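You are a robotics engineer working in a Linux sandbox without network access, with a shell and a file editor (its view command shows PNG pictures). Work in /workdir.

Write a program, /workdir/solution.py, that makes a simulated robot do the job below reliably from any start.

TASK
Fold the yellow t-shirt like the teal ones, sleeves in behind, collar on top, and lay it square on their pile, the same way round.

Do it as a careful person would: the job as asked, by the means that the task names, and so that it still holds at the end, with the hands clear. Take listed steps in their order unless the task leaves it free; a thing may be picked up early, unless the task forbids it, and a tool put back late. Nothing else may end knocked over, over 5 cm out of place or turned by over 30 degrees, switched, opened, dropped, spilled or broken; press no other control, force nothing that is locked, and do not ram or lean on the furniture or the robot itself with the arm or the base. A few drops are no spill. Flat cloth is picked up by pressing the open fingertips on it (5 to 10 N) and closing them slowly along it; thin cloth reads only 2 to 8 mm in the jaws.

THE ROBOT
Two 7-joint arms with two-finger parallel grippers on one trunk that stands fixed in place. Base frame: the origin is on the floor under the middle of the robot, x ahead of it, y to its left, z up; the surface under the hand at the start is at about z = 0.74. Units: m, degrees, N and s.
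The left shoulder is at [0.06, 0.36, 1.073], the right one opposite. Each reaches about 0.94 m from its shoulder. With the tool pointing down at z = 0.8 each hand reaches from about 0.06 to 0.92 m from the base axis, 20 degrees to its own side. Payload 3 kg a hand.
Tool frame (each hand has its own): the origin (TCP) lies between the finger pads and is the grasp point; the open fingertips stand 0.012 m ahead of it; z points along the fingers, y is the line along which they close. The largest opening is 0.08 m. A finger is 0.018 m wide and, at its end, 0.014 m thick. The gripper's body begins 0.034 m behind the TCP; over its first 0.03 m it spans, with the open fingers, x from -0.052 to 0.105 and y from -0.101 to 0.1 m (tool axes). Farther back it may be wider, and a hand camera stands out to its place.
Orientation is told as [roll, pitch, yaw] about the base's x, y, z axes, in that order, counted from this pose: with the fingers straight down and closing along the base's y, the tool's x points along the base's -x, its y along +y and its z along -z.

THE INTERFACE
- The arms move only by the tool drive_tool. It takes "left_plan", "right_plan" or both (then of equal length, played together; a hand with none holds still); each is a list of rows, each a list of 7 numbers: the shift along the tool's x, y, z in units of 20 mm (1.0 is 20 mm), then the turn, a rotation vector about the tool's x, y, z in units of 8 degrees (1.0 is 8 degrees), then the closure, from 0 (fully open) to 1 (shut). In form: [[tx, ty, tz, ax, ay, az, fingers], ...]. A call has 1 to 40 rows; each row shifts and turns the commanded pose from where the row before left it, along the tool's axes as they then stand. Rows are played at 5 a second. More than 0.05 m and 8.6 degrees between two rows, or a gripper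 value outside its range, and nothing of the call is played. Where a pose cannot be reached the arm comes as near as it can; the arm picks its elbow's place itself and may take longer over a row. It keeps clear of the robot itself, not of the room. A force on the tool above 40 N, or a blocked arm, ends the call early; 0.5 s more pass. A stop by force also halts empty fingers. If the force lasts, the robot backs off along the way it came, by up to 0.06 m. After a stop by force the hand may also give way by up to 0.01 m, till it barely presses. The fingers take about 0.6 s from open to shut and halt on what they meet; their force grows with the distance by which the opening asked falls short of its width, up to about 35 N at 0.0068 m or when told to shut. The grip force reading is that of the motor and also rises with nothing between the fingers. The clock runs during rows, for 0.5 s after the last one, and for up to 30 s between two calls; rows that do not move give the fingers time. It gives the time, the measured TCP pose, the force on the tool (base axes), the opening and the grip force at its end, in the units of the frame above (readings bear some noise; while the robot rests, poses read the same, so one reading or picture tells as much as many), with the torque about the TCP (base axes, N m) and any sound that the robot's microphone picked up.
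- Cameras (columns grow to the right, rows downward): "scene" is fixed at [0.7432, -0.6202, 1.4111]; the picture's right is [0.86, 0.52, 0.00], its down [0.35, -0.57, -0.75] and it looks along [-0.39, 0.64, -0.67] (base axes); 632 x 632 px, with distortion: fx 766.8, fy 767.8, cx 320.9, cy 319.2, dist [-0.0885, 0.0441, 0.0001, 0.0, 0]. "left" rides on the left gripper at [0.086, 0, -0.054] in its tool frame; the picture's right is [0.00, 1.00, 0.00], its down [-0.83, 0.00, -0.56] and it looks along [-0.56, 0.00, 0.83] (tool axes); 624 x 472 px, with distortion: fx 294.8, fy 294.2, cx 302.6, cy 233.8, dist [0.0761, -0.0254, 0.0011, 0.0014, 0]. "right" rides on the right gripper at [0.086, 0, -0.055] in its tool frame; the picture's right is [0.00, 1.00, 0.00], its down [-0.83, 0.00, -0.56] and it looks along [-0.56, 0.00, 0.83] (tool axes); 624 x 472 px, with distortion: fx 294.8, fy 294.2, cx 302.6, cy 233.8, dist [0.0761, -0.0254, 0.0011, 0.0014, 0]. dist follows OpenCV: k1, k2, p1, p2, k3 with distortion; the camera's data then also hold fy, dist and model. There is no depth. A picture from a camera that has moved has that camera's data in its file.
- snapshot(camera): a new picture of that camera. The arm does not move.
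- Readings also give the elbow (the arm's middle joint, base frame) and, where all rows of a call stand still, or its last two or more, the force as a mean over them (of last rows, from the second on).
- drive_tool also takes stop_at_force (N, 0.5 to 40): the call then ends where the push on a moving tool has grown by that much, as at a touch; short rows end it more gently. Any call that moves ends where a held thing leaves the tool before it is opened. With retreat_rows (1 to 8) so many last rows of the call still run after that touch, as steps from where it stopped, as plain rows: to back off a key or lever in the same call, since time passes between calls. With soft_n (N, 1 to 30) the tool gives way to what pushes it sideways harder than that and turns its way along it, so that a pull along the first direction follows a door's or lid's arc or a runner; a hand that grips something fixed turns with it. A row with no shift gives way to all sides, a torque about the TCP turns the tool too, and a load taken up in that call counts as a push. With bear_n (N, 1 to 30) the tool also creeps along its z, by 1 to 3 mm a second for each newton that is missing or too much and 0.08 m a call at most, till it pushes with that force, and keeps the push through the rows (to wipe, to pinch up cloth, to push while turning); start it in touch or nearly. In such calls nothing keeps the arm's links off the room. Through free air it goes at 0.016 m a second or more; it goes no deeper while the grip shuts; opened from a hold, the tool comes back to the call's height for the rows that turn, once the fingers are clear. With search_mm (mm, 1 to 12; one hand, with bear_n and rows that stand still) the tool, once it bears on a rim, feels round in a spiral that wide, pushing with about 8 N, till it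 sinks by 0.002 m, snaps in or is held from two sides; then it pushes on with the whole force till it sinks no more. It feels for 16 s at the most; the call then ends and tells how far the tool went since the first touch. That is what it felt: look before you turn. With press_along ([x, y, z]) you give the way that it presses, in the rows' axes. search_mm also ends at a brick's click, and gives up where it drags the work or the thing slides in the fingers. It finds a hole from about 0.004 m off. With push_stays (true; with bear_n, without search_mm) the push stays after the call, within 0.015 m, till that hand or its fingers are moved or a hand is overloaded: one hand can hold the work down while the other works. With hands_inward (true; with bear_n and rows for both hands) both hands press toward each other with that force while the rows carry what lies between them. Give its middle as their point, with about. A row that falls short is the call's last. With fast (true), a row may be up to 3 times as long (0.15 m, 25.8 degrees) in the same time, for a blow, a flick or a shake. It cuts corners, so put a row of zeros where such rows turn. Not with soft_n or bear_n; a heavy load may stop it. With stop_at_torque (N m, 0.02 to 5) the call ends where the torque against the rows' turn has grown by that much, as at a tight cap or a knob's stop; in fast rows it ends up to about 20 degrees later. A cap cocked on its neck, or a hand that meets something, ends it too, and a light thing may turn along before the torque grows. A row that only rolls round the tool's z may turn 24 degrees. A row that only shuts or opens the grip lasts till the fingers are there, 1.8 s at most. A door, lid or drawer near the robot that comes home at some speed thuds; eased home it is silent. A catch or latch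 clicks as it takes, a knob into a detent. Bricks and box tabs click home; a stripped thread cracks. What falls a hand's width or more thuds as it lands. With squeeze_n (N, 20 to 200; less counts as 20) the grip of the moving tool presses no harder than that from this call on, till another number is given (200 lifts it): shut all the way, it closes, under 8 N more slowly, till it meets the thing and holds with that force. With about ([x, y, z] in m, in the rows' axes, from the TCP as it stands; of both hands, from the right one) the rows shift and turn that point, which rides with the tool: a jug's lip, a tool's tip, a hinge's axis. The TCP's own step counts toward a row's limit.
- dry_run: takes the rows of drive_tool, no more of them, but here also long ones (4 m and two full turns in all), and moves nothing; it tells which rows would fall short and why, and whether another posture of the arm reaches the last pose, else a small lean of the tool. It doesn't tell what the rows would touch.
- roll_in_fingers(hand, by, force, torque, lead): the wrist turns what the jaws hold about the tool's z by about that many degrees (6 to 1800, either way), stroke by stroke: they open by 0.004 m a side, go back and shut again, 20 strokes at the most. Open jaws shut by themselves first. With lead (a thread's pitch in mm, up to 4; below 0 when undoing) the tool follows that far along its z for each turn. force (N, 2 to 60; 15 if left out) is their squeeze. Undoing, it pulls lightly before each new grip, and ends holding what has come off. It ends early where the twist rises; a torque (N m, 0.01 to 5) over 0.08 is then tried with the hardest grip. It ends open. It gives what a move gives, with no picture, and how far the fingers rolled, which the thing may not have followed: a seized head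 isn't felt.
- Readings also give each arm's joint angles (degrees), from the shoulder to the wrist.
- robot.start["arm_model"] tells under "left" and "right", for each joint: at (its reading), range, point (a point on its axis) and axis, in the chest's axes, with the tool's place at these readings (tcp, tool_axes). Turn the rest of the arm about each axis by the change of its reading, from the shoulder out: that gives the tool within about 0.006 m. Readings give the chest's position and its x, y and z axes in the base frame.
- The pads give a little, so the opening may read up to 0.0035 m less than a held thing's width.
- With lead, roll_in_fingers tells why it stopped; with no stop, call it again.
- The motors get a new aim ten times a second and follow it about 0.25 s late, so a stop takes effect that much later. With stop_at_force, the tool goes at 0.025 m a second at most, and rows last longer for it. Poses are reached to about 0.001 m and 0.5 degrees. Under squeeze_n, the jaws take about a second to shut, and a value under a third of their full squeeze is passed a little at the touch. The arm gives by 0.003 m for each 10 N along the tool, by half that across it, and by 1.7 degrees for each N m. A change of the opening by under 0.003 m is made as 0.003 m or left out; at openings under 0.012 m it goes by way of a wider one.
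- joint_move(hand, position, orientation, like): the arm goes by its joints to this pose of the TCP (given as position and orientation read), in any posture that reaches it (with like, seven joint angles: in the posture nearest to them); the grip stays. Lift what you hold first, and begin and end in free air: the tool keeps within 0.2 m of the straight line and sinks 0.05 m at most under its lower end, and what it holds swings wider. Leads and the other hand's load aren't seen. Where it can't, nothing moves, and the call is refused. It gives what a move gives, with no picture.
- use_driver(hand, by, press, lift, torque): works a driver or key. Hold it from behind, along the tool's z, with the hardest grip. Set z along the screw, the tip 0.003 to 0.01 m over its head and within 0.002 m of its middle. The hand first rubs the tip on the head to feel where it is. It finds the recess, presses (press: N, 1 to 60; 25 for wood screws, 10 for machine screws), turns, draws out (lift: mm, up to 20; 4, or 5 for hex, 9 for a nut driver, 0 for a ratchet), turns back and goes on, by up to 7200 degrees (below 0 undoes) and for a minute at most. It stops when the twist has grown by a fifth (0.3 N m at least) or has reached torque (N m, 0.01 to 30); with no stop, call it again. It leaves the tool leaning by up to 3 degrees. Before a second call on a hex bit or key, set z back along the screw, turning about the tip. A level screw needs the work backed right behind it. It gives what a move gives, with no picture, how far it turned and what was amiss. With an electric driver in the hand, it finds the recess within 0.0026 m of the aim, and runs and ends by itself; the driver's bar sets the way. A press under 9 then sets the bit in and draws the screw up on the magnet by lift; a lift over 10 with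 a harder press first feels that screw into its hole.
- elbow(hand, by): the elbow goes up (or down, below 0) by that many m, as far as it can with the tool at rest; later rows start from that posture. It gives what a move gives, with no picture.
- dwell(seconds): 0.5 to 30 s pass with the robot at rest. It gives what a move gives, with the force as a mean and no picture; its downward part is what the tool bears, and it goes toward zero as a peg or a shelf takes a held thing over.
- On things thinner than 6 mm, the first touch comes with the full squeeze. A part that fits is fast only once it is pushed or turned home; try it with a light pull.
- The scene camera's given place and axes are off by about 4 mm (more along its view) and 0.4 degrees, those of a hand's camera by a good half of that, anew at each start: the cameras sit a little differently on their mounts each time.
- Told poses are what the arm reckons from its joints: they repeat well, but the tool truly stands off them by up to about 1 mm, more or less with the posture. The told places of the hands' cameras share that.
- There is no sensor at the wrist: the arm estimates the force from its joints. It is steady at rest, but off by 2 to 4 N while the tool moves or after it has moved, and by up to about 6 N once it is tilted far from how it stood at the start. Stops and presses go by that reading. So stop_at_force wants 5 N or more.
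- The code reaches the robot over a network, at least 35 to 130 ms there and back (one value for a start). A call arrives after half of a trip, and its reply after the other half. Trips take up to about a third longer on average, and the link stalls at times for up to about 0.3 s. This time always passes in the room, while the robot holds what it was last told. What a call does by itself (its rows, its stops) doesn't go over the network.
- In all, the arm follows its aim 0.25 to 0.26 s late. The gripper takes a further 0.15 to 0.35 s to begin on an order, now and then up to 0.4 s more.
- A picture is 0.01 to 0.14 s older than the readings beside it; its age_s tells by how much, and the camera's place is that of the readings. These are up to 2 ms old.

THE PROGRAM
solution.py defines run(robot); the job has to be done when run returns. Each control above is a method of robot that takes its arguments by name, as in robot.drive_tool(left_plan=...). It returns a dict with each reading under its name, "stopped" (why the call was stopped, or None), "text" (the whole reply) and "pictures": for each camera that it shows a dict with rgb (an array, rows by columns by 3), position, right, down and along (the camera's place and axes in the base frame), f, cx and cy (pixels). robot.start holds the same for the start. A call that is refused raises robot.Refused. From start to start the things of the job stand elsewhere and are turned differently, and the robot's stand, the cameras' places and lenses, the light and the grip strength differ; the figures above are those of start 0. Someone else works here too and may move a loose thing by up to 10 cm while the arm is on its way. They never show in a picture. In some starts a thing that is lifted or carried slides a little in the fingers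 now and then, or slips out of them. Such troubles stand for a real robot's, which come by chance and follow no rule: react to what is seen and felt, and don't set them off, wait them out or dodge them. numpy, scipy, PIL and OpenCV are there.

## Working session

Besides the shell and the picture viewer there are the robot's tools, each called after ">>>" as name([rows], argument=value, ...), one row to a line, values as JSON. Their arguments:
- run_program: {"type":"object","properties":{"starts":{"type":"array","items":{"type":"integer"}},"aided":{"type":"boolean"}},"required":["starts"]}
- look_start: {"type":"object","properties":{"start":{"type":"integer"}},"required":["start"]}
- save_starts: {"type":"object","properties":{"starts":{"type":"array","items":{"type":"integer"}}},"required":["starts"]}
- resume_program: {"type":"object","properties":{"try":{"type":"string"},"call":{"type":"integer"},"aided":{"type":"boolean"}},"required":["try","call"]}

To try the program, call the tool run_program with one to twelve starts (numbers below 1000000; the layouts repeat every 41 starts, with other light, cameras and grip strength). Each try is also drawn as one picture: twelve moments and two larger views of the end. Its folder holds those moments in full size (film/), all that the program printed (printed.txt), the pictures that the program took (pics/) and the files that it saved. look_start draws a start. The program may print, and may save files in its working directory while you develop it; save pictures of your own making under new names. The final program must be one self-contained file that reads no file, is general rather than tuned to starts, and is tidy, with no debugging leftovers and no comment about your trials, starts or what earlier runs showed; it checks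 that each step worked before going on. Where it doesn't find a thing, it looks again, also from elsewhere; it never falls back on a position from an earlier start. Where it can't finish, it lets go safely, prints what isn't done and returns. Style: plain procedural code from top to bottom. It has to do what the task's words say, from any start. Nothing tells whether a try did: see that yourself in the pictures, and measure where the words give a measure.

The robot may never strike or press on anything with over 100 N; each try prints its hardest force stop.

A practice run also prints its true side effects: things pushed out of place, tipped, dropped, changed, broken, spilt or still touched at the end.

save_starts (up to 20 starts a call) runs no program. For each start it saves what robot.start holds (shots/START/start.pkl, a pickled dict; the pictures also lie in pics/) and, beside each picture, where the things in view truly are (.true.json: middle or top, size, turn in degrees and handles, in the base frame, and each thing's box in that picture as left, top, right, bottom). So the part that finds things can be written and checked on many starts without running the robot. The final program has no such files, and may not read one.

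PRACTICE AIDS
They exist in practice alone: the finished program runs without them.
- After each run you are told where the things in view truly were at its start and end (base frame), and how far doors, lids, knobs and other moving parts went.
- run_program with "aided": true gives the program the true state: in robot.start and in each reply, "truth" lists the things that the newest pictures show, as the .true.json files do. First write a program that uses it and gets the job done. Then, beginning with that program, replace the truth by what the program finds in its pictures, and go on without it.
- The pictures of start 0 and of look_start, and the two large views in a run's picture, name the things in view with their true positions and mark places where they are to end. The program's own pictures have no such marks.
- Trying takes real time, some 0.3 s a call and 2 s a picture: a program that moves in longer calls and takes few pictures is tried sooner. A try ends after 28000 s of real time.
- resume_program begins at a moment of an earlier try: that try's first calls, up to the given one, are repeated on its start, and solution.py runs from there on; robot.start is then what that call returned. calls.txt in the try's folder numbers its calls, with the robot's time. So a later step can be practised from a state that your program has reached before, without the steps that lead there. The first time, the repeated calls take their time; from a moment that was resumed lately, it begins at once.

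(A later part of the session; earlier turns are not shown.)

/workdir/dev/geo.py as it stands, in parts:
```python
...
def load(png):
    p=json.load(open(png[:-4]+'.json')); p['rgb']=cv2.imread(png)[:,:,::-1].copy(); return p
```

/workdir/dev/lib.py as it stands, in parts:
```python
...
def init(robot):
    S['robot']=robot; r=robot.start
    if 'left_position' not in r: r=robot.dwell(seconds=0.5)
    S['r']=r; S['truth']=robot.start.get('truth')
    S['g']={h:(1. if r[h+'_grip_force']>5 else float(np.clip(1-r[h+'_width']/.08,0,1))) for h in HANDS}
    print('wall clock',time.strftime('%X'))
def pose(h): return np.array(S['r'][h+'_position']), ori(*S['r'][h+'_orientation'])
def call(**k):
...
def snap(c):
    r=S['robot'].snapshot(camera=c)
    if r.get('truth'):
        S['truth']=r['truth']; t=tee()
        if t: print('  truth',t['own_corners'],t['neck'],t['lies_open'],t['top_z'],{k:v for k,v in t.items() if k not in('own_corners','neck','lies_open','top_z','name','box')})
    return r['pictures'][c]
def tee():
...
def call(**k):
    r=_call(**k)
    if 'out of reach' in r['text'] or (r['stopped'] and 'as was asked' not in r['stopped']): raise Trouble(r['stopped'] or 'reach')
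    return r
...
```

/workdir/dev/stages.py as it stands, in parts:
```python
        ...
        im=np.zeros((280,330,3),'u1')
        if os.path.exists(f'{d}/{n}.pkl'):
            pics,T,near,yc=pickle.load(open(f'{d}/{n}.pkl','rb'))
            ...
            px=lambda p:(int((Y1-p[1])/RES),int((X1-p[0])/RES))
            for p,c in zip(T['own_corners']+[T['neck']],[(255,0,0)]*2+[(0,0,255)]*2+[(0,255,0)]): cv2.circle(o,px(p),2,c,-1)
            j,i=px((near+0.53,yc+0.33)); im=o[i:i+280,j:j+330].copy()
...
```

>>> resume_program(try="006_start4", call=1)

```text
start 4: the program ran to its end; ended at 17 s after 1 calls; force stops 0; side effects: none; picture: runs/008_start4/film.png
truly, at the start (base frame, m): yellow t-shirt middle [0.661, -0.113, 0.766], its own corners (two of the hem, then the upper outer ends) [[0.677, -0.123, 0.741], [0.655, -0.06, 0.741], [0.64, -0.02, 0.745], [0.712, -0.198, 0.741]], the middle of its top edge [0.682, 0.0, 0.741], 24% lying open; folded t-shirt middle [0.623, -0.37, 0.771], turned -81.0 degrees; folded t-shirt middle [0.634, -0.359, 0.75], turned -84.0 degrees
truly, at the end (base frame, m): yellow t-shirt middle [0.661, -0.113, 0.766], its own corners (two of the hem, then the upper outer ends) [[0.677, -0.123, 0.741], [0.655, -0.06, 0.741], [0.64, -0.02, 0.745], [0.712, -0.198, 0.741]], the middle of its top edge [0.682, 0.0, 0.741], 24% lying open; folded t-shirt middle [0.623, -0.37, 0.771], turned -81.0 degrees
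/workdir/runs/008_start4 00:29:49
00:30:00
```

View /workdir/dev/o.png

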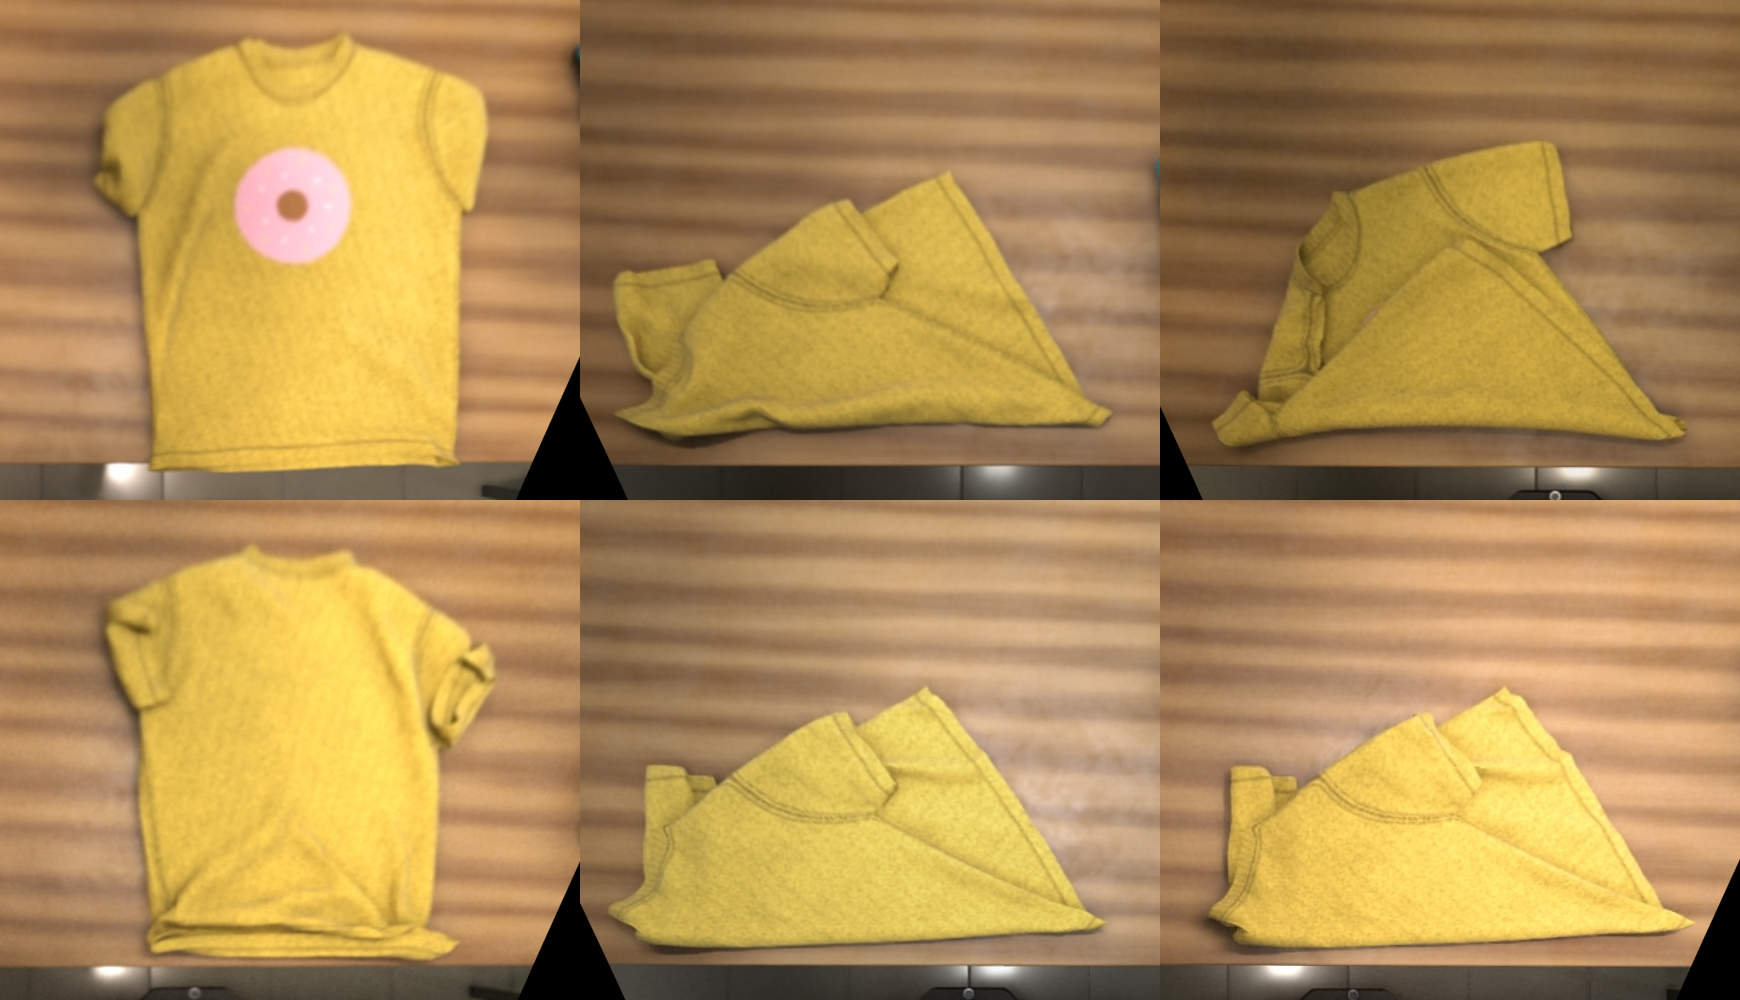

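```bash
cd /workdir && cat > dev/p1_base.py <<'E'
"""Open out a crumpled t-shirt, fold it like those on the pile and lay it on top of them."""
import cv2
import numpy as np
from scipy import ndimage
from scipy.optimize import least_squares
from scipy.spatial.transform import Rotation

HANDS = ("left", "right")
SIDE = {"left": 1, "right": -1}
SHOULDER = {hand: np.array([0.06, 0.36 * SIDE[hand], 1.073]) for hand in HANDS}
TABLE_Z = 0.74
TOUCH = 0.015        # height of the TCP over a surface when the fingertips press cloth on it
PRESS = 7.0          # N, for pinching cloth up

# The map of the table: rows run toward the robot, columns toward its right.
CELL = 0.002
MAP_X, MAP_Y = np.meshgrid(np.arange(1.16, 0.12, -CELL), np.arange(0.75, -1.0, -CELL), indexing="ij")

state = {}           # the robot, its last readings and the closures last ordered
room = {}            # the table's edges and the place to work in


# ---------------------------------------------------------------- geometry

def unit(v):
    v = np.asarray(v, float)
    return v / max(np.linalg.norm(v), 1e-9)


def heading(v):
    return np.degrees(np.arctan2(v[1], v[0]))


def direction(degrees):
    return np.array([np.cos(np.radians(degrees)), np.sin(np.radians(degrees))])


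def left_of(v):
    return np.array([-v[1], v[0]])


def wrapped(degrees):
    return (degrees + 180) % 360 - 180


def axes(roll, pitch, yaw):
    return Rotation.from_euler("xyz", [roll, pitch, yaw], degrees=True).as_matrix() @ np.diag([-1.0, 1, -1])


# A stance is (x, y, z, yaw, lean_x, lean_y): the tool points down, is turned by yaw and is then
# tipped so that its fingers point toward the lean, by as many degrees as the lean is long.

def stance(xy, z, yaw, lean=(0, 0)):
    return np.array([*xy, z, yaw, *lean], float)


def stance_axes(s):
    return Rotation.from_rotvec([s[5], -s[4], 0], degrees=True).as_matrix() @ axes(0, 0, s[3])


def easy_yaw(hand, xy):
    """The yaw at which the wrist stands in the middle of its range."""
    return heading(xy - SHOULDER[hand][:2]) - 45 * SIDE[hand]


def allowed_yaw(hand, xy, yaw):
    middle = easy_yaw(hand, xy)
    return middle + np.clip(wrapped(yaw - middle), -145, 145)


def stance_of(hand):
    place = np.array(state["reading"][hand + "_position"])
    tool = axes(*state["reading"][hand + "_orientation"])
    lean = unit(tool[:2, 2]) * np.degrees(np.arccos(np.clip(-tool[2, 2], -1, 1)))
    upright = Rotation.from_rotvec([-lean[1], lean[0], 0], degrees=True).as_matrix() @ tool
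    middle = easy_yaw(hand, place[:2])
    return stance(place[:2], place[2], middle + wrapped(heading(-upright[:, 0]) - middle), lean)


def strain(hand, s):
    """By how much the wrist is too far from the shoulder, too near it or too near the wall shelf."""
    along = stance_axes(s)[:, 2]
    back = SHOULDER[hand] - (s[:3] - 0.207 * along)
    span = np.linalg.norm(back - 0.088 * unit(back - (back @ along) * along))
    top = s[:3] - 0.25 * along
    return max(0.0, span - 0.703, 0.232 - span, min(top[2] - 1.35, top[0] - room["far"] + 0.39))


def within_reach(hand, s):
    """The stance, leant from or toward the shoulder no more than the arm needs."""
    if strain(hand, s) == 0:
        return s
    out = s[:2] - SHOULDER[hand][:2]
    leans = range(0, 76, 3) if np.linalg.norm(out) > 0.4 else range(0, -40, -3)
    return min((s + np.r_[0, 0, 0, 0, unit(out) * lean] for lean in leans), key=lambda t: strain(hand, t))


# ---------------------------------------------------------------- moving

def drive(plans, **options):
    reply = state["robot"].drive_tool(**{hand + "_plan": rows for hand, rows in plans.items()}, **options)
    state["reading"] = reply
    for hand, rows in plans.items():
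        state["closure"][hand] = rows[-1][6]
    if "out of reach" in reply["text"]:
        raise RuntimeError("a hand fell short")
    if reply["stopped"] and "as was asked" not in reply["stopped"]:
        raise RuntimeError(reply["stopped"])


def plan_rows(ways, step, turn):
    """Rows that take the hands through their lists of stances together."""
    count = len(next(iter(ways.values())))
    aimed = {hand: stance_of(hand) for hand in ways}
    poses = {hand: [(s[:3], stance_axes(s))] for hand, s in aimed.items()}
    for k in range(count):
        changes = [ways[hand][k] - aimed[hand] for hand in ways]
        parts = int(np.ceil(max(max(np.linalg.norm(c[:3]) / step, np.linalg.norm(c[3:]) / turn, 1) for c in changes)))
        for hand in ways:
            for s in np.linspace(aimed[hand], ways[hand][k], parts + 1)[1:]:
                poses[hand].append((s[:3], stance_axes(within_reach(hand, s))))
            aimed[hand] = ways[hand][k]
    plans = {hand: [] for hand in ways}
    for k in range(1, len(next(iter(poses.values())))):
        turns = {hand: Rotation.from_matrix(poses[hand][k - 1][1].T @ poses[hand][k][1]).as_rotvec(degrees=True)
                 for hand in ways}
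        parts = int(max(np.linalg.norm(t) for t in turns.values()) / (1.06 * turn)) + 1
        for hand in ways:
            place, tool = poses[hand][k - 1]
            for _ in range(parts):
                shift = tool.T @ (poses[hand][k][0] - place) / parts
                plans[hand].append(np.r_[shift / 0.02, turns[hand] / parts / 8, state["closure"][hand]].tolist())
                tool = tool @ Rotation.from_rotvec(turns[hand] / parts, degrees=True).as_matrix()
    return plans


def move(ways, step=0.048, **options):
    """Take each hand through its stances, provided that the robot finds all of the way in reach."""
    plans = plan_rows(ways, step, 20 if options.get("fast") else 8)
    for first in range(0, len(next(iter(plans.values()))), 40):
        part = {hand: rows[first:first + 40] for hand, rows in plans.items()}
        verdict = state["robot"].dry_run(**{hand + "_plan": rows for hand, rows in part.items()})["text"]
        if "fall short" in verdict:
            raise RuntimeError(verdict)
        drive(part, **options)


def hurry(ways):
    move(ways, step=0.095, fast=True)


def round_each_other(starts, goals):
    """Ways for both hands on which the line between them turns evenly, so that they keep their distance."""
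    gaps = [ends["left"][:2] - ends["right"][:2] for ends in (starts, goals)]
    angles = [wrapped(heading(gap) - 90) + 90 for gap in gaps]
    ways = {hand: [] for hand in HANDS}
    for t in np.linspace(0, 1, int(abs(angles[1] - angles[0]) / 35) + 2)[1:]:
        half = direction(np.interp(t, [0, 1], angles)) * np.interp(t, [0, 1], np.linalg.norm(gaps, axis=1)) / 2
        between = {hand: (1 - t) * starts[hand] + t * goals[hand] for hand in HANDS}
        middle = (between["left"][:2] + between["right"][:2]) / 2
        for hand in HANDS:
            ways[hand].append(np.r_[middle + SIDE[hand] * half, between[hand][2:]])
    return ways


def raised(s, by):
    return s + np.array([0, 0, by, 0, 0, 0])


def closure_for(opening):
    return float(1 - opening / 0.08)


# ---------------------------------------------------------------- seeing

def pixels_of(picture, x, y, z):
    """Where points of the base frame lie in a picture; far outside it for those that it cannot show."""
    offset = np.stack(np.broadcast_arrays(x, y, z), -1) - picture["position"]
    depth = np.maximum(offset @ picture["along"], 1e-3)
    a, b = offset @ picture["right"] / depth, offset @ picture["down"] / depth
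    k1, k2, p1, p2, k3 = picture.get("dist", np.zeros(5))
    r = np.minimum(a * a + b * b, 2.2)
    scale = 1 + r * (k1 + r * (k2 + r * k3))
    column = (a * scale + 2 * p1 * a * b + p2 * (r + 2 * a * a)) * picture["f"] + picture["cx"]
    row = (b * scale + p1 * (r + 2 * b * b) + 2 * p2 * a * b) * picture.get("fy", picture["f"]) + picture["cy"]
    return np.where(r < 2.2, column, -99).astype("f"), np.where(r < 2.2, row, -99).astype("f")


def read_colours(picture):
    """Add masks of the colours that matter to a hand camera's picture, and one of what the fingers leave free."""
    logs = np.log(cv2.GaussianBlur(picture["rgb"].astype("f"), (0, 0), 0.7) + 4)
    green, blue = logs[..., 1] - logs[..., 0], logs[..., 2] - logs[..., 1]
    woody = (green < -0.19) & (blue < -0.25) & (1.1 * green - blue < 0.25)
    if woody.mean() > 0.08:      # the wood's own colour tells the camera's colour cast
        green, blue = green - np.median(green[woody]) - 0.27, blue - np.median(blue[woody]) - 0.37
    yellow = (1.1 * green - blue > 0.31) & (blue < -0.38)
    pink = (green - blue < -0.17) & (blue > -0.2)
    teal = green > 0.3
    rows, columns = np.indices(green.shape)
    aside = np.abs(columns - picture["cx"])
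    fingers = (rows > 296) & (aside > 88) & (aside < 185 + 1.2 * (rows - 296)) & (rows < 340 + 0.8 * aside)
    return dict(picture, light=logs[..., 1], shirt=yellow | pink, pink=pink, teal=teal, pile=teal | pink,
                wood=(green < -0.16) & (blue < -0.2) & ~yellow, free=~fingers)


def snapshot(hand):
    return read_colours(state["robot"].snapshot(camera=hand)["pictures"][hand])


def largest(mask):
    labels, count = ndimage.label(mask)
    return labels == 1 + np.argmax(np.bincount(labels.ravel())[1:]) if count else mask


def on_map(pictures, kind, z):
    """The cells at height z that have this colour in all pictures that show them."""
    votes, views = np.zeros(MAP_X.shape), np.zeros(MAP_X.shape)
    for picture in pictures:
        where = pixels_of(picture, MAP_X, MAP_Y, z)
        shown = cv2.remap(picture["free"].astype("u1"), *where, cv2.INTER_NEAREST)
        votes += cv2.remap(picture[kind].astype("f"), *where, cv2.INTER_LINEAR) * shown
        views += shown
    return votes > np.maximum(views - 0.8, 0.5)


def patch(pictures, kind, z):
    """The largest patch of a colour on the map, without its holes."""
    mask = on_map(pictures, kind, z).astype("u1")
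    brush = cv2.getStructuringElement(cv2.MORPH_CROSS, (3, 3))
    mask = cv2.morphologyEx(cv2.morphologyEx(mask, cv2.MORPH_CLOSE, brush, iterations=2), cv2.MORPH_OPEN, brush)
    return ndimage.binary_fill_holes(largest(mask > 0))


def points_of(mask):
    return np.c_[MAP_X[mask], MAP_Y[mask]]


def sample(grid, points):
    points = np.asarray(points)
    cells = [(MAP_X[0, 0] - points[..., 0]) / CELL, (MAP_Y[0, 0] - points[..., 1]) / CELL]
    return ndimage.map_coordinates(grid, cells, order=1, mode="nearest", output=float)


def outside_distance(mask):
    """For each cell how far it lies outside the patch; below zero inside it."""
    outer, inner = (cv2.distanceTransform(m.astype("u1"), cv2.DIST_L2, 5) for m in (~mask, mask))
    return cv2.GaussianBlur((outer - inner + mask - 0.5) * CELL, (0, 0), 1)


def outline(mask):
    cells = max(cv2.findContours(mask.astype("u1"), cv2.RETR_EXTERNAL, cv2.CHAIN_APPROX_NONE)[0], key=len)[:, 0]
    return points_of((cells[:, 1], cells[:, 0]))


def tips_of(mask):
    """The corners of a patch: their place, the way they point and their index on its outline."""
    rim = outline(mask)
    i, j = np.mgrid[-18:19, -18:19]
    disc = (i * i + j * j <= 18 * 18) / (np.pi * 18 * 18)
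    share, along, across = (sample(cv2.filter2D(mask.astype("f"), -1, w), rim) for w in (disc, disc * i, disc * j))
    share = ndimage.gaussian_filter1d(share, 1.5, mode="wrap")
    corners = np.flatnonzero((share == ndimage.minimum_filter1d(share, 25, mode="wrap")) & (share < 0.41))
    return [{"at": rim[k], "out": unit([along[k], across[k]]), "angle": 360 * share[k], "index": k} for k in corners]


def box_of(mask, forward):
    """The rectangle that fits a patch, as middle, forward axis (the one nearest to forward), length and width."""
    rim = outline(mask)
    angle = cv2.minAreaRect(rim.astype("f"))[2]
    angle = heading(forward) + (angle - heading(forward) + 45) % 90 - 45

    def gaps(box):
        a, b = rim @ direction(box[0]), rim @ left_of(direction(box[0]))
        return np.max([box[1] - a, a - box[2], box[3] - b, b - box[4]], axis=0)

    a, b = rim @ direction(angle), rim @ left_of(direction(angle))
    box = least_squares(gaps, [angle, a.min(), a.max(), b.min(), b.max()], loss="cauchy", f_scale=0.002,
                        x_scale=[300, 1, 1, 1, 1]).x
    up = direction(box[0])
    box[2] = np.percentile(rim @ up, 98)
    return {"middle": up * (box[1] + box[2]) / 2 + left_of(up) * (box[3] + box[4]) / 2, "up": up,
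            "length": box[2] - box[1], "width": box[4] - box[3]}
E
cat > dev/p2_see.py <<'E'


# Half of the flat t-shirt's outline, as (distance from the hem, distance from the middle line).
SIDE_SEAM = np.array([(0.05, 0.155), (0.22, 0.157)])
SHOULDER_LINE = np.array([(0.393, 0.130), (0.420, 0.062), (0.429, 0.048), (0.415, 0.025), (0.412, 0.0)])
HEM_WIDTH = 0.31
SHIRT_LENGTH = 0.428


def find_table(pictures):
    wood = patch(pictures, "wood", TABLE_Z)
    rows, columns = wood.sum(1), wood.sum(0)
    if rows.max() * CELL < 0.4:
        return None
    xs = MAP_X[rows * CELL > 0.2, 0]
    return {"near": xs.min(), "far": xs.max(), "left": MAP_Y[0, columns * CELL > 0.1].max()}


def find_pile(pictures, z):
    """The pile's rectangle; its forward axis points from the print to the collar."""
    teal = patch(pictures, "teal", z)
    if teal.sum() * CELL ** 2 < 0.012:
        return None
    hull = cv2.convexHull(cv2.findNonZero(teal.astype("u1")))
    mask = cv2.fillConvexPoly(np.zeros(teal.shape, "u1"), hull, 1) > 0
    emblem = on_map(pictures, "pink", z) & mask
    if emblem.sum() * CELL ** 2 < 0.002:
        return None
    return box_of(mask, points_of(mask).mean(0) - points_of(emblem).mean(0))


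def stitching(pictures, start, end, inward):
    """How clearly a dark line runs along the edge from start to end, a little way inside it."""
    along = np.linspace(0.12, 0.88, 7 * 30)[:, None, None]
    spots = start + along * (end - start) + np.arange(-0.02, 0.07, 0.001)[:, None] * inward
    best = 0.0
    for picture in pictures:
        where = pixels_of(picture, spots[..., 0], spots[..., 1], TABLE_Z + 0.006)
        light = cv2.remap(picture["light"], *where, cv2.INTER_CUBIC)
        cloth = cv2.remap(picture["shirt"].astype("u1"), *where, cv2.INTER_NEAREST)
        depth = np.cumsum(cloth, axis=1)
        light = ndimage.gaussian_filter(light, (7, 0.8))
        dip = np.minimum(np.roll(light, 5, 1), np.roll(light, -5, 1)) - light
        best = max(best, np.median(np.where((depth > 13) & (depth < 30), dip, 0).max(1)))
    return best


def hem_candidates(pictures, mask):
    """Straight edges between two corners that are as long as the hem, the best stitched first."""
    rim, tips, found = outline(mask), tips_of(mask), []
    for a in tips:
        for b in tips:
            length = np.linalg.norm(b["at"] - a["at"])
            edge = np.roll(rim, -a["index"], 0)[:(b["index"] - a["index"]) % len(rim)]
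            if not HEM_WIDTH - 0.06 < length < HEM_WIDTH + 0.035:
                continue
            inward = left_of(unit(b["at"] - a["at"]))
            if np.abs((edge - a["at"]) @ inward).max() > 0.03:
                continue
            inward *= np.sign((rim.mean(0) - a["at"]) @ inward)
            found.append({"ends": (a, b), "inward": inward, "stitch": stitching(pictures, a["at"], b["at"], inward)})
    return sorted(found, key=lambda hem: -hem["stitch"])


def both_halves(line, count):
    steps = np.r_[0, np.cumsum(np.linalg.norm(np.diff(line, axis=0), axis=1))]
    half = np.column_stack([np.interp(np.linspace(0, steps[-1], count), steps, line[:, k]) for k in (0, 1)])
    return np.r_[half, half * [1, -1]]


def placed(frame, local):
    """Points given along and across a shirt, in the base frame."""
    return frame["origin"] + np.asarray(local) @ np.array([frame["up"], left_of(frame["up"])])


def local_of(frame, points):
    return (points - frame["origin"]) @ np.array([frame["up"], left_of(frame["up"])]).T


def fit_flat(mask):
    """Fit the flat outline to a shirt with its collar away from the robot; gaps are above zero where cloth lacks."""
    field = outside_distance(mask)
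    model = np.r_[both_halves(SIDE_SEAM, 12), both_halves(SHOULDER_LINE, 20)]
    cloth = points_of(mask)

    def gaps(p):
        return sample(field, placed({"origin": p[:2], "up": direction(p[2])}, model))

    fits = []
    for angle in (-12, 0, 12):
        up = direction(angle)
        origin = cloth.mean(0) + up * ((cloth @ up).max() - cloth.mean(0) @ up - SHIRT_LENGTH)
        fits.append(least_squares(gaps, [*origin, angle], loss="soft_l1", f_scale=0.005, x_scale=[1, 1, 300]))
    best = min(fits, key=lambda fit: fit.cost)
    return {"origin": best.x[:2], "up": direction(best.x[2]), "side_gaps": best.fun[:24], "top_gaps": best.fun[24:]}


def edge_at(frame, mask, along, side, spread=0.012):
    """How far the cloth reaches from the middle line to one side, at this distance from the hem."""
    cloth = local_of(frame, points_of(mask))
    reach = [side * cloth[np.abs(cloth[:, 0] - v) < CELL, 1] for v in np.linspace(along - spread, along + spread, 7)]
    return float(np.median([r.max() if len(r) else 0.0 for r in reach]))


def hem_at(frame, mask, across, spread=0.012):
    """Where the cloth begins at the hem end, at this distance from the middle line."""
    cloth = local_of(frame, points_of(mask))
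    ends = [cloth[np.abs(cloth[:, 1] - u) < CELL, 0] for u in np.linspace(across - spread, across + spread, 7)]
    return float(np.median([e.min() if len(e) else SHIRT_LENGTH for e in ends]))
E
cat > dev/t.py <<'E'
import pickle,glob,os,time
exec(open('dev/p1_base.py').read()+open('dev/p2_see.py').read())
np.set_printoptions(precision=3,suppress=True,linewidth=200)
for s in range(12):
    d=f'runs/006_start{s}'
    pics,T,tr=pickle.load(open(d+'/survey.pkl','rb')); pics=[read_colours(p) for p in pics]
    p=find_pile(pics[1:],0.772); tp=[t for t in tr if t['name'][0]=='f']; tb=find_table(pics)
    print(s,np.array(list(tb.values())),p['middle']-np.mean([t['centre'][:2] for t in tp],0),round(heading(p['up'])-90-np.mean([t['yaw'] for t in tp]),1),round(p['length'],3),round(p['width'],3),end=' | ')
    for n in ['l1','l2','l3']:
        if not os.path.exists(f'{d}/{n}.pkl'): continue
        t0=time.time()
        pics,T,near,yc=pickle.load(open(f'{d}/{n}.pkl','rb')); pics=[read_colours(p) for p in pics]
        m=patch(pics,'shirt',0.745); H=np.array(T['own_corners'])[:2,:2]
        print(n,[(round(float(h['stitch']),3),int(1000*max(np.linalg.norm(H-e['at'],axis=1).min() for e in h['ends']))) for h in hem_candidates(pics,m)],end=' ')
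        if n=='l3': f=fit_flat(m); print('flat',np.array([np.abs(f[k]).mean() for k in('side_gaps','top_gaps')]+[np.abs(f[k]).max() for k in('side_gaps','top_gaps')]),round(heading(f['up'])),'%.2fs'%(time.time()-t0),end='')
    print()
E
python3 dev/t.py
```

```text
Traceback (most recent call last):
  File "/workdir/dev/t.py", line 8, in <module>
    print(s,np.array(list(tb.values())),p['middle']-np.mean([t['centre'][:2] for t in tp],0),round(heading(p['up'])-90-np.mean([t['yaw'] for t in tp]),1),round(p['length'],3),round(p['width'],3),end=' | ')
                                        ~^^^^^^^^^^
TypeError: 'NoneType' object is not subscriptable
```

```bash
cd /workdir; ls; ls dev; cat dev/p1_base.py
```

```text
dev
pics
runs
shots
solution.py
start0
__pycache__
geo.py
kin.py
lib.py
mont.py
o.png
p1_base.py
p2_see.py
sheet.py
sheet0.png
sheet1.png
sheet2.png
sheet3.png
sheet4.png
stages.py
t.py
"""Open out a crumpled t-shirt, fold it like those on the pile and lay it on top of them."""
import cv2
import numpy as np
from scipy import ndimage
from scipy.optimize import least_squares
from scipy.spatial.transform import Rotation

HANDS = ("left", "right")
SIDE = {"left": 1, "right": -1}
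SHOULDER = {hand: np.array([0.06, 0.36 * SIDE[hand], 1.073]) for hand in HANDS}
TABLE_Z = 0.74
TOUCH = 0.015        # height of the TCP over a surface when the fingertips press cloth on it
PRESS = 7.0          # N, for pinching cloth up

# The map of the table: rows run toward the robot, columns toward its right.
CELL = 0.002
MAP_X, MAP_Y = np.meshgrid(np.arange(1.16, 0.12, -CELL), np.arange(0.75, -1.0, -CELL), indexing="ij")

state = {}           # the robot, its last readings and the closures last ordered
room = {}            # the table's edges and the place to work in


# ---------------------------------------------------------------- geometry

def unit(v):
    v = np.asarray(v, float)
    return v / max(np.linalg.norm(v), 1e-9)


def heading(v):
    return np.degrees(np.arctan2(v[1], v[0]))


def direction(degrees):
    return np.array([np.cos(np.radians(degrees)), np.sin(np.radians(degrees))])


def left_of(v):
    return np.array([-v[1], v[0]])


def wrapped(degrees):
    return (degrees + 180) % 360 - 180


def axes(roll, pitch, yaw):
    return Rotation.from_euler("xyz", [roll, pitch, yaw], degrees=True).as_matrix() @ np.diag([-1.0, 1, -1])


# A stance is (x, y, z, yaw, lean_x, lean_y): the tool points down, is turned by yaw and is then
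# tipped so that its fingers point toward the lean, by as many degrees as the lean is long.

def stance(xy, z, yaw, lean=(0, 0)):
    return np.array([*xy, z, yaw, *lean], float)


def stance_axes(s):
    return Rotation.from_rotvec([s[5], -s[4], 0], degrees=True).as_matrix() @ axes(0, 0, s[3])


def easy_yaw(hand, xy):
    """The yaw at which the wrist stands in the middle of its range."""
    return heading(xy - SHOULDER[hand][:2]) - 45 * SIDE[hand]


def allowed_yaw(hand, xy, yaw):
    middle = easy_yaw(hand, xy)
    return middle + np.clip(wrapped(yaw - middle), -145, 145)


def stance_of(hand):
    place = np.array(state["reading"][hand + "_position"])
    tool = axes(*state["reading"][hand + "_orientation"])
    lean = unit(tool[:2, 2]) * np.degrees(np.arccos(np.clip(-tool[2, 2], -1, 1)))
    upright = Rotation.from_rotvec([-lean[1], lean[0], 0], degrees=True).as_matrix() @ tool
    middle = easy_yaw(hand, place[:2])
    return stance(place[:2], place[2], middle + wrapped(heading(-upright[:, 0]) - middle), lean)


def strain(hand, s):
    """By how much the wrist is too far from the shoulder, too near it or too near the wall shelf."""
    along = stance_axes(s)[:, 2]
    back = SHOULDER[hand] - (s[:3] - 0.207 * along)
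    span = np.linalg.norm(back - 0.088 * unit(back - (back @ along) * along))
    top = s[:3] - 0.25 * along
    return max(0.0, span - 0.703, 0.232 - span, min(top[2] - 1.35, top[0] - room["far"] + 0.39))


def within_reach(hand, s):
    """The stance, leant from or toward the shoulder no more than the arm needs."""
    if strain(hand, s) == 0:
        return s
    out = s[:2] - SHOULDER[hand][:2]
    leans = range(0, 76, 3) if np.linalg.norm(out) > 0.4 else range(0, -40, -3)
    return min((s + np.r_[0, 0, 0, 0, unit(out) * lean] for lean in leans), key=lambda t: strain(hand, t))


# ---------------------------------------------------------------- moving

def drive(plans, **options):
    reply = state["robot"].drive_tool(**{hand + "_plan": rows for hand, rows in plans.items()}, **options)
    state["reading"] = reply
    for hand, rows in plans.items():
        state["closure"][hand] = rows[-1][6]
    if "out of reach" in reply["text"]:
        raise RuntimeError("a hand fell short")
    if reply["stopped"] and "as was asked" not in reply["stopped"]:
        raise RuntimeError(reply["stopped"])


def plan_rows(ways, step, turn):
    """Rows that take the hands through their lists of stances together."""
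    count = len(next(iter(ways.values())))
    aimed = {hand: stance_of(hand) for hand in ways}
    poses = {hand: [(s[:3], stance_axes(s))] for hand, s in aimed.items()}
    for k in range(count):
        changes = [ways[hand][k] - aimed[hand] for hand in ways]
        parts = int(np.ceil(max(max(np.linalg.norm(c[:3]) / step, np.linalg.norm(c[3:]) / turn, 1) for c in changes)))
        for hand in ways:
            for s in np.linspace(aimed[hand], ways[hand][k], parts + 1)[1:]:
                poses[hand].append((s[:3], stance_axes(within_reach(hand, s))))
            aimed[hand] = ways[hand][k]
    plans = {hand: [] for hand in ways}
    for k in range(1, len(next(iter(poses.values())))):
        turns = {hand: Rotation.from_matrix(poses[hand][k - 1][1].T @ poses[hand][k][1]).as_rotvec(degrees=True)
                 for hand in ways}
        parts = int(max(np.linalg.norm(t) for t in turns.values()) / (1.06 * turn)) + 1
        for hand in ways:
            place, tool = poses[hand][k - 1]
            for _ in range(parts):
                shift = tool.T @ (poses[hand][k][0] - place) / parts
                plans[hand].append(np.r_[shift / 0.02, turns[hand] / parts / 8, state["closure"][hand]].tolist())
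                tool = tool @ Rotation.from_rotvec(turns[hand] / parts, degrees=True).as_matrix()
    return plans


def move(ways, step=0.048, **options):
    """Take each hand through its stances, provided that the robot finds all of the way in reach."""
    plans = plan_rows(ways, step, 20 if options.get("fast") else 8)
    for first in range(0, len(next(iter(plans.values()))), 40):
        part = {hand: rows[first:first + 40] for hand, rows in plans.items()}
        verdict = state["robot"].dry_run(**{hand + "_plan": rows for hand, rows in part.items()})["text"]
        if "fall short" in verdict:
            raise RuntimeError(verdict)
        drive(part, **options)


def hurry(ways):
    move(ways, step=0.095, fast=True)


def round_each_other(starts, goals):
    """Ways for both hands on which the line between them turns evenly, so that they keep their distance."""
    gaps = [ends["left"][:2] - ends["right"][:2] for ends in (starts, goals)]
    angles = [wrapped(heading(gap) - 90) + 90 for gap in gaps]
    ways = {hand: [] for hand in HANDS}
    for t in np.linspace(0, 1, int(abs(angles[1] - angles[0]) / 35) + 2)[1:]:
        half = direction(np.interp(t, [0, 1], angles)) * np.interp(t, [0, 1], np.linalg.norm(gaps, axis=1)) / 2
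        between = {hand: (1 - t) * starts[hand] + t * goals[hand] for hand in HANDS}
        middle = (between["left"][:2] + between["right"][:2]) / 2
        for hand in HANDS:
            ways[hand].append(np.r_[middle + SIDE[hand] * half, between[hand][2:]])
    return ways


def raised(s, by):
    return s + np.array([0, 0, by, 0, 0, 0])


def closure_for(opening):
    return float(1 - opening / 0.08)


# ---------------------------------------------------------------- seeing

def pixels_of(picture, x, y, z):
    """Where points of the base frame lie in a picture; far outside it for those that it cannot show."""
    offset = np.stack(np.broadcast_arrays(x, y, z), -1) - picture["position"]
    depth = np.maximum(offset @ picture["along"], 1e-3)
    a, b = offset @ picture["right"] / depth, offset @ picture["down"] / depth
    k1, k2, p1, p2, k3 = picture.get("dist", np.zeros(5))
    r = np.minimum(a * a + b * b, 2.2)
    scale = 1 + r * (k1 + r * (k2 + r * k3))
    column = (a * scale + 2 * p1 * a * b + p2 * (r + 2 * a * a)) * picture["f"] + picture["cx"]
    row = (b * scale + p1 * (r + 2 * b * b) + 2 * p2 * a * b) * picture.get("fy", picture["f"]) + picture["cy"]
    return np.where(r < 2.2, column, -99).astype("f"), np.where(r < 2.2, row, -99).astype("f")


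def read_colours(picture):
    """Add masks of the colours that matter to a hand camera's picture, and one of what the fingers leave free."""
    logs = np.log(cv2.GaussianBlur(picture["rgb"].astype("f"), (0, 0), 0.7) + 4)
    green, blue = logs[..., 1] - logs[..., 0], logs[..., 2] - logs[..., 1]
    woody = (green < -0.19) & (blue < -0.25) & (1.1 * green - blue < 0.25)
    if woody.mean() > 0.08:      # the wood's own colour tells the camera's colour cast
        green, blue = green - np.median(green[woody]) - 0.27, blue - np.median(blue[woody]) - 0.37
    yellow = (1.1 * green - blue > 0.31) & (blue < -0.38)
    pink = (green - blue < -0.17) & (blue > -0.2)
    teal = green > 0.3
    rows, columns = np.indices(green.shape)
    aside = np.abs(columns - picture["cx"])
    fingers = (rows > 296) & (aside > 88) & (aside < 185 + 1.2 * (rows - 296)) & (rows < 340 + 0.8 * aside)
    return dict(picture, light=logs[..., 1], shirt=yellow | pink, pink=pink, teal=teal, pile=teal | pink,
                wood=(green < -0.16) & (blue < -0.2) & ~yellow, free=~fingers)


def snapshot(hand):
    return read_colours(state["robot"].snapshot(camera=hand)["pictures"][hand])


def largest(mask):
    labels, count = ndimage.label(mask)
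    return labels == 1 + np.argmax(np.bincount(labels.ravel())[1:]) if count else mask


def on_map(pictures, kind, z):
    """The cells at height z that have this colour in all pictures that show them."""
    votes, views = np.zeros(MAP_X.shape), np.zeros(MAP_X.shape)
    for picture in pictures:
        where = pixels_of(picture, MAP_X, MAP_Y, z)
        shown = cv2.remap(picture["free"].astype("u1"), *where, cv2.INTER_NEAREST)
        votes += cv2.remap(picture[kind].astype("f"), *where, cv2.INTER_LINEAR) * shown
        views += shown
    return votes > np.maximum(views - 0.8, 0.5)


def patch(pictures, kind, z):
    """The largest patch of a colour on the map, without its holes."""
    mask = on_map(pictures, kind, z).astype("u1")
    brush = cv2.getStructuringElement(cv2.MORPH_CROSS, (3, 3))
    mask = cv2.morphologyEx(cv2.morphologyEx(mask, cv2.MORPH_CLOSE, brush, iterations=2), cv2.MORPH_OPEN, brush)
    return ndimage.binary_fill_holes(largest(mask > 0))


def points_of(mask):
    return np.c_[MAP_X[mask], MAP_Y[mask]]


def sample(grid, points):
    points = np.asarray(points)
    cells = [(MAP_X[0, 0] - points[..., 0]) / CELL, (MAP_Y[0, 0] - points[..., 1]) / CELL]
    return ndimage.map_coordinates(grid, cells, order=1, mode="nearest", output=float)


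def outside_distance(mask):
    """For each cell how far it lies outside the patch; below zero inside it."""
    outer, inner = (cv2.distanceTransform(m.astype("u1"), cv2.DIST_L2, 5) for m in (~mask, mask))
    return cv2.GaussianBlur((outer - inner + mask - 0.5) * CELL, (0, 0), 1)


def outline(mask):
    cells = max(cv2.findContours(mask.astype("u1"), cv2.RETR_EXTERNAL, cv2.CHAIN_APPROX_NONE)[0], key=len)[:, 0]
    return points_of((cells[:, 1], cells[:, 0]))


def tips_of(mask):
    """The corners of a patch: their place, the way they point and their index on its outline."""
    rim = outline(mask)
    i, j = np.mgrid[-18:19, -18:19]
    disc = (i * i + j * j <= 18 * 18) / (np.pi * 18 * 18)
    share, along, across = (sample(cv2.filter2D(mask.astype("f"), -1, w), rim) for w in (disc, disc * i, disc * j))
    share = ndimage.gaussian_filter1d(share, 1.5, mode="wrap")
    corners = np.flatnonzero((share == ndimage.minimum_filter1d(share, 25, mode="wrap")) & (share < 0.41))
    return [{"at": rim[k], "out": unit([along[k], across[k]]), "angle": 360 * share[k], "index": k} for k in corners]


def box_of(mask, forward):
    """The rectangle that fits a patch, as middle, forward axis (the one nearest to forward), length and width."""
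    rim = outline(mask)
    angle = cv2.minAreaRect(rim.astype("f"))[2]
    angle = heading(forward) + (angle - heading(forward) + 45) % 90 - 45

    def gaps(box):
        a, b = rim @ direction(box[0]), rim @ left_of(direction(box[0]))
        return np.max([box[1] - a, a - box[2], box[3] - b, b - box[4]], axis=0)

    a, b = rim @ direction(angle), rim @ left_of(direction(angle))
    box = least_squares(gaps, [angle, a.min(), a.max(), b.min(), b.max()], loss="cauchy", f_scale=0.002,
                        x_scale=[300, 1, 1, 1, 1]).x
    up = direction(box[0])
    box[2] = np.percentile(rim @ up, 98)
    return {"middle": up * (box[1] + box[2]) / 2 + left_of(up) * (box[3] + box[4]) / 2, "up": up,
            "length": box[2] - box[1], "width": box[4] - box[3]}
```

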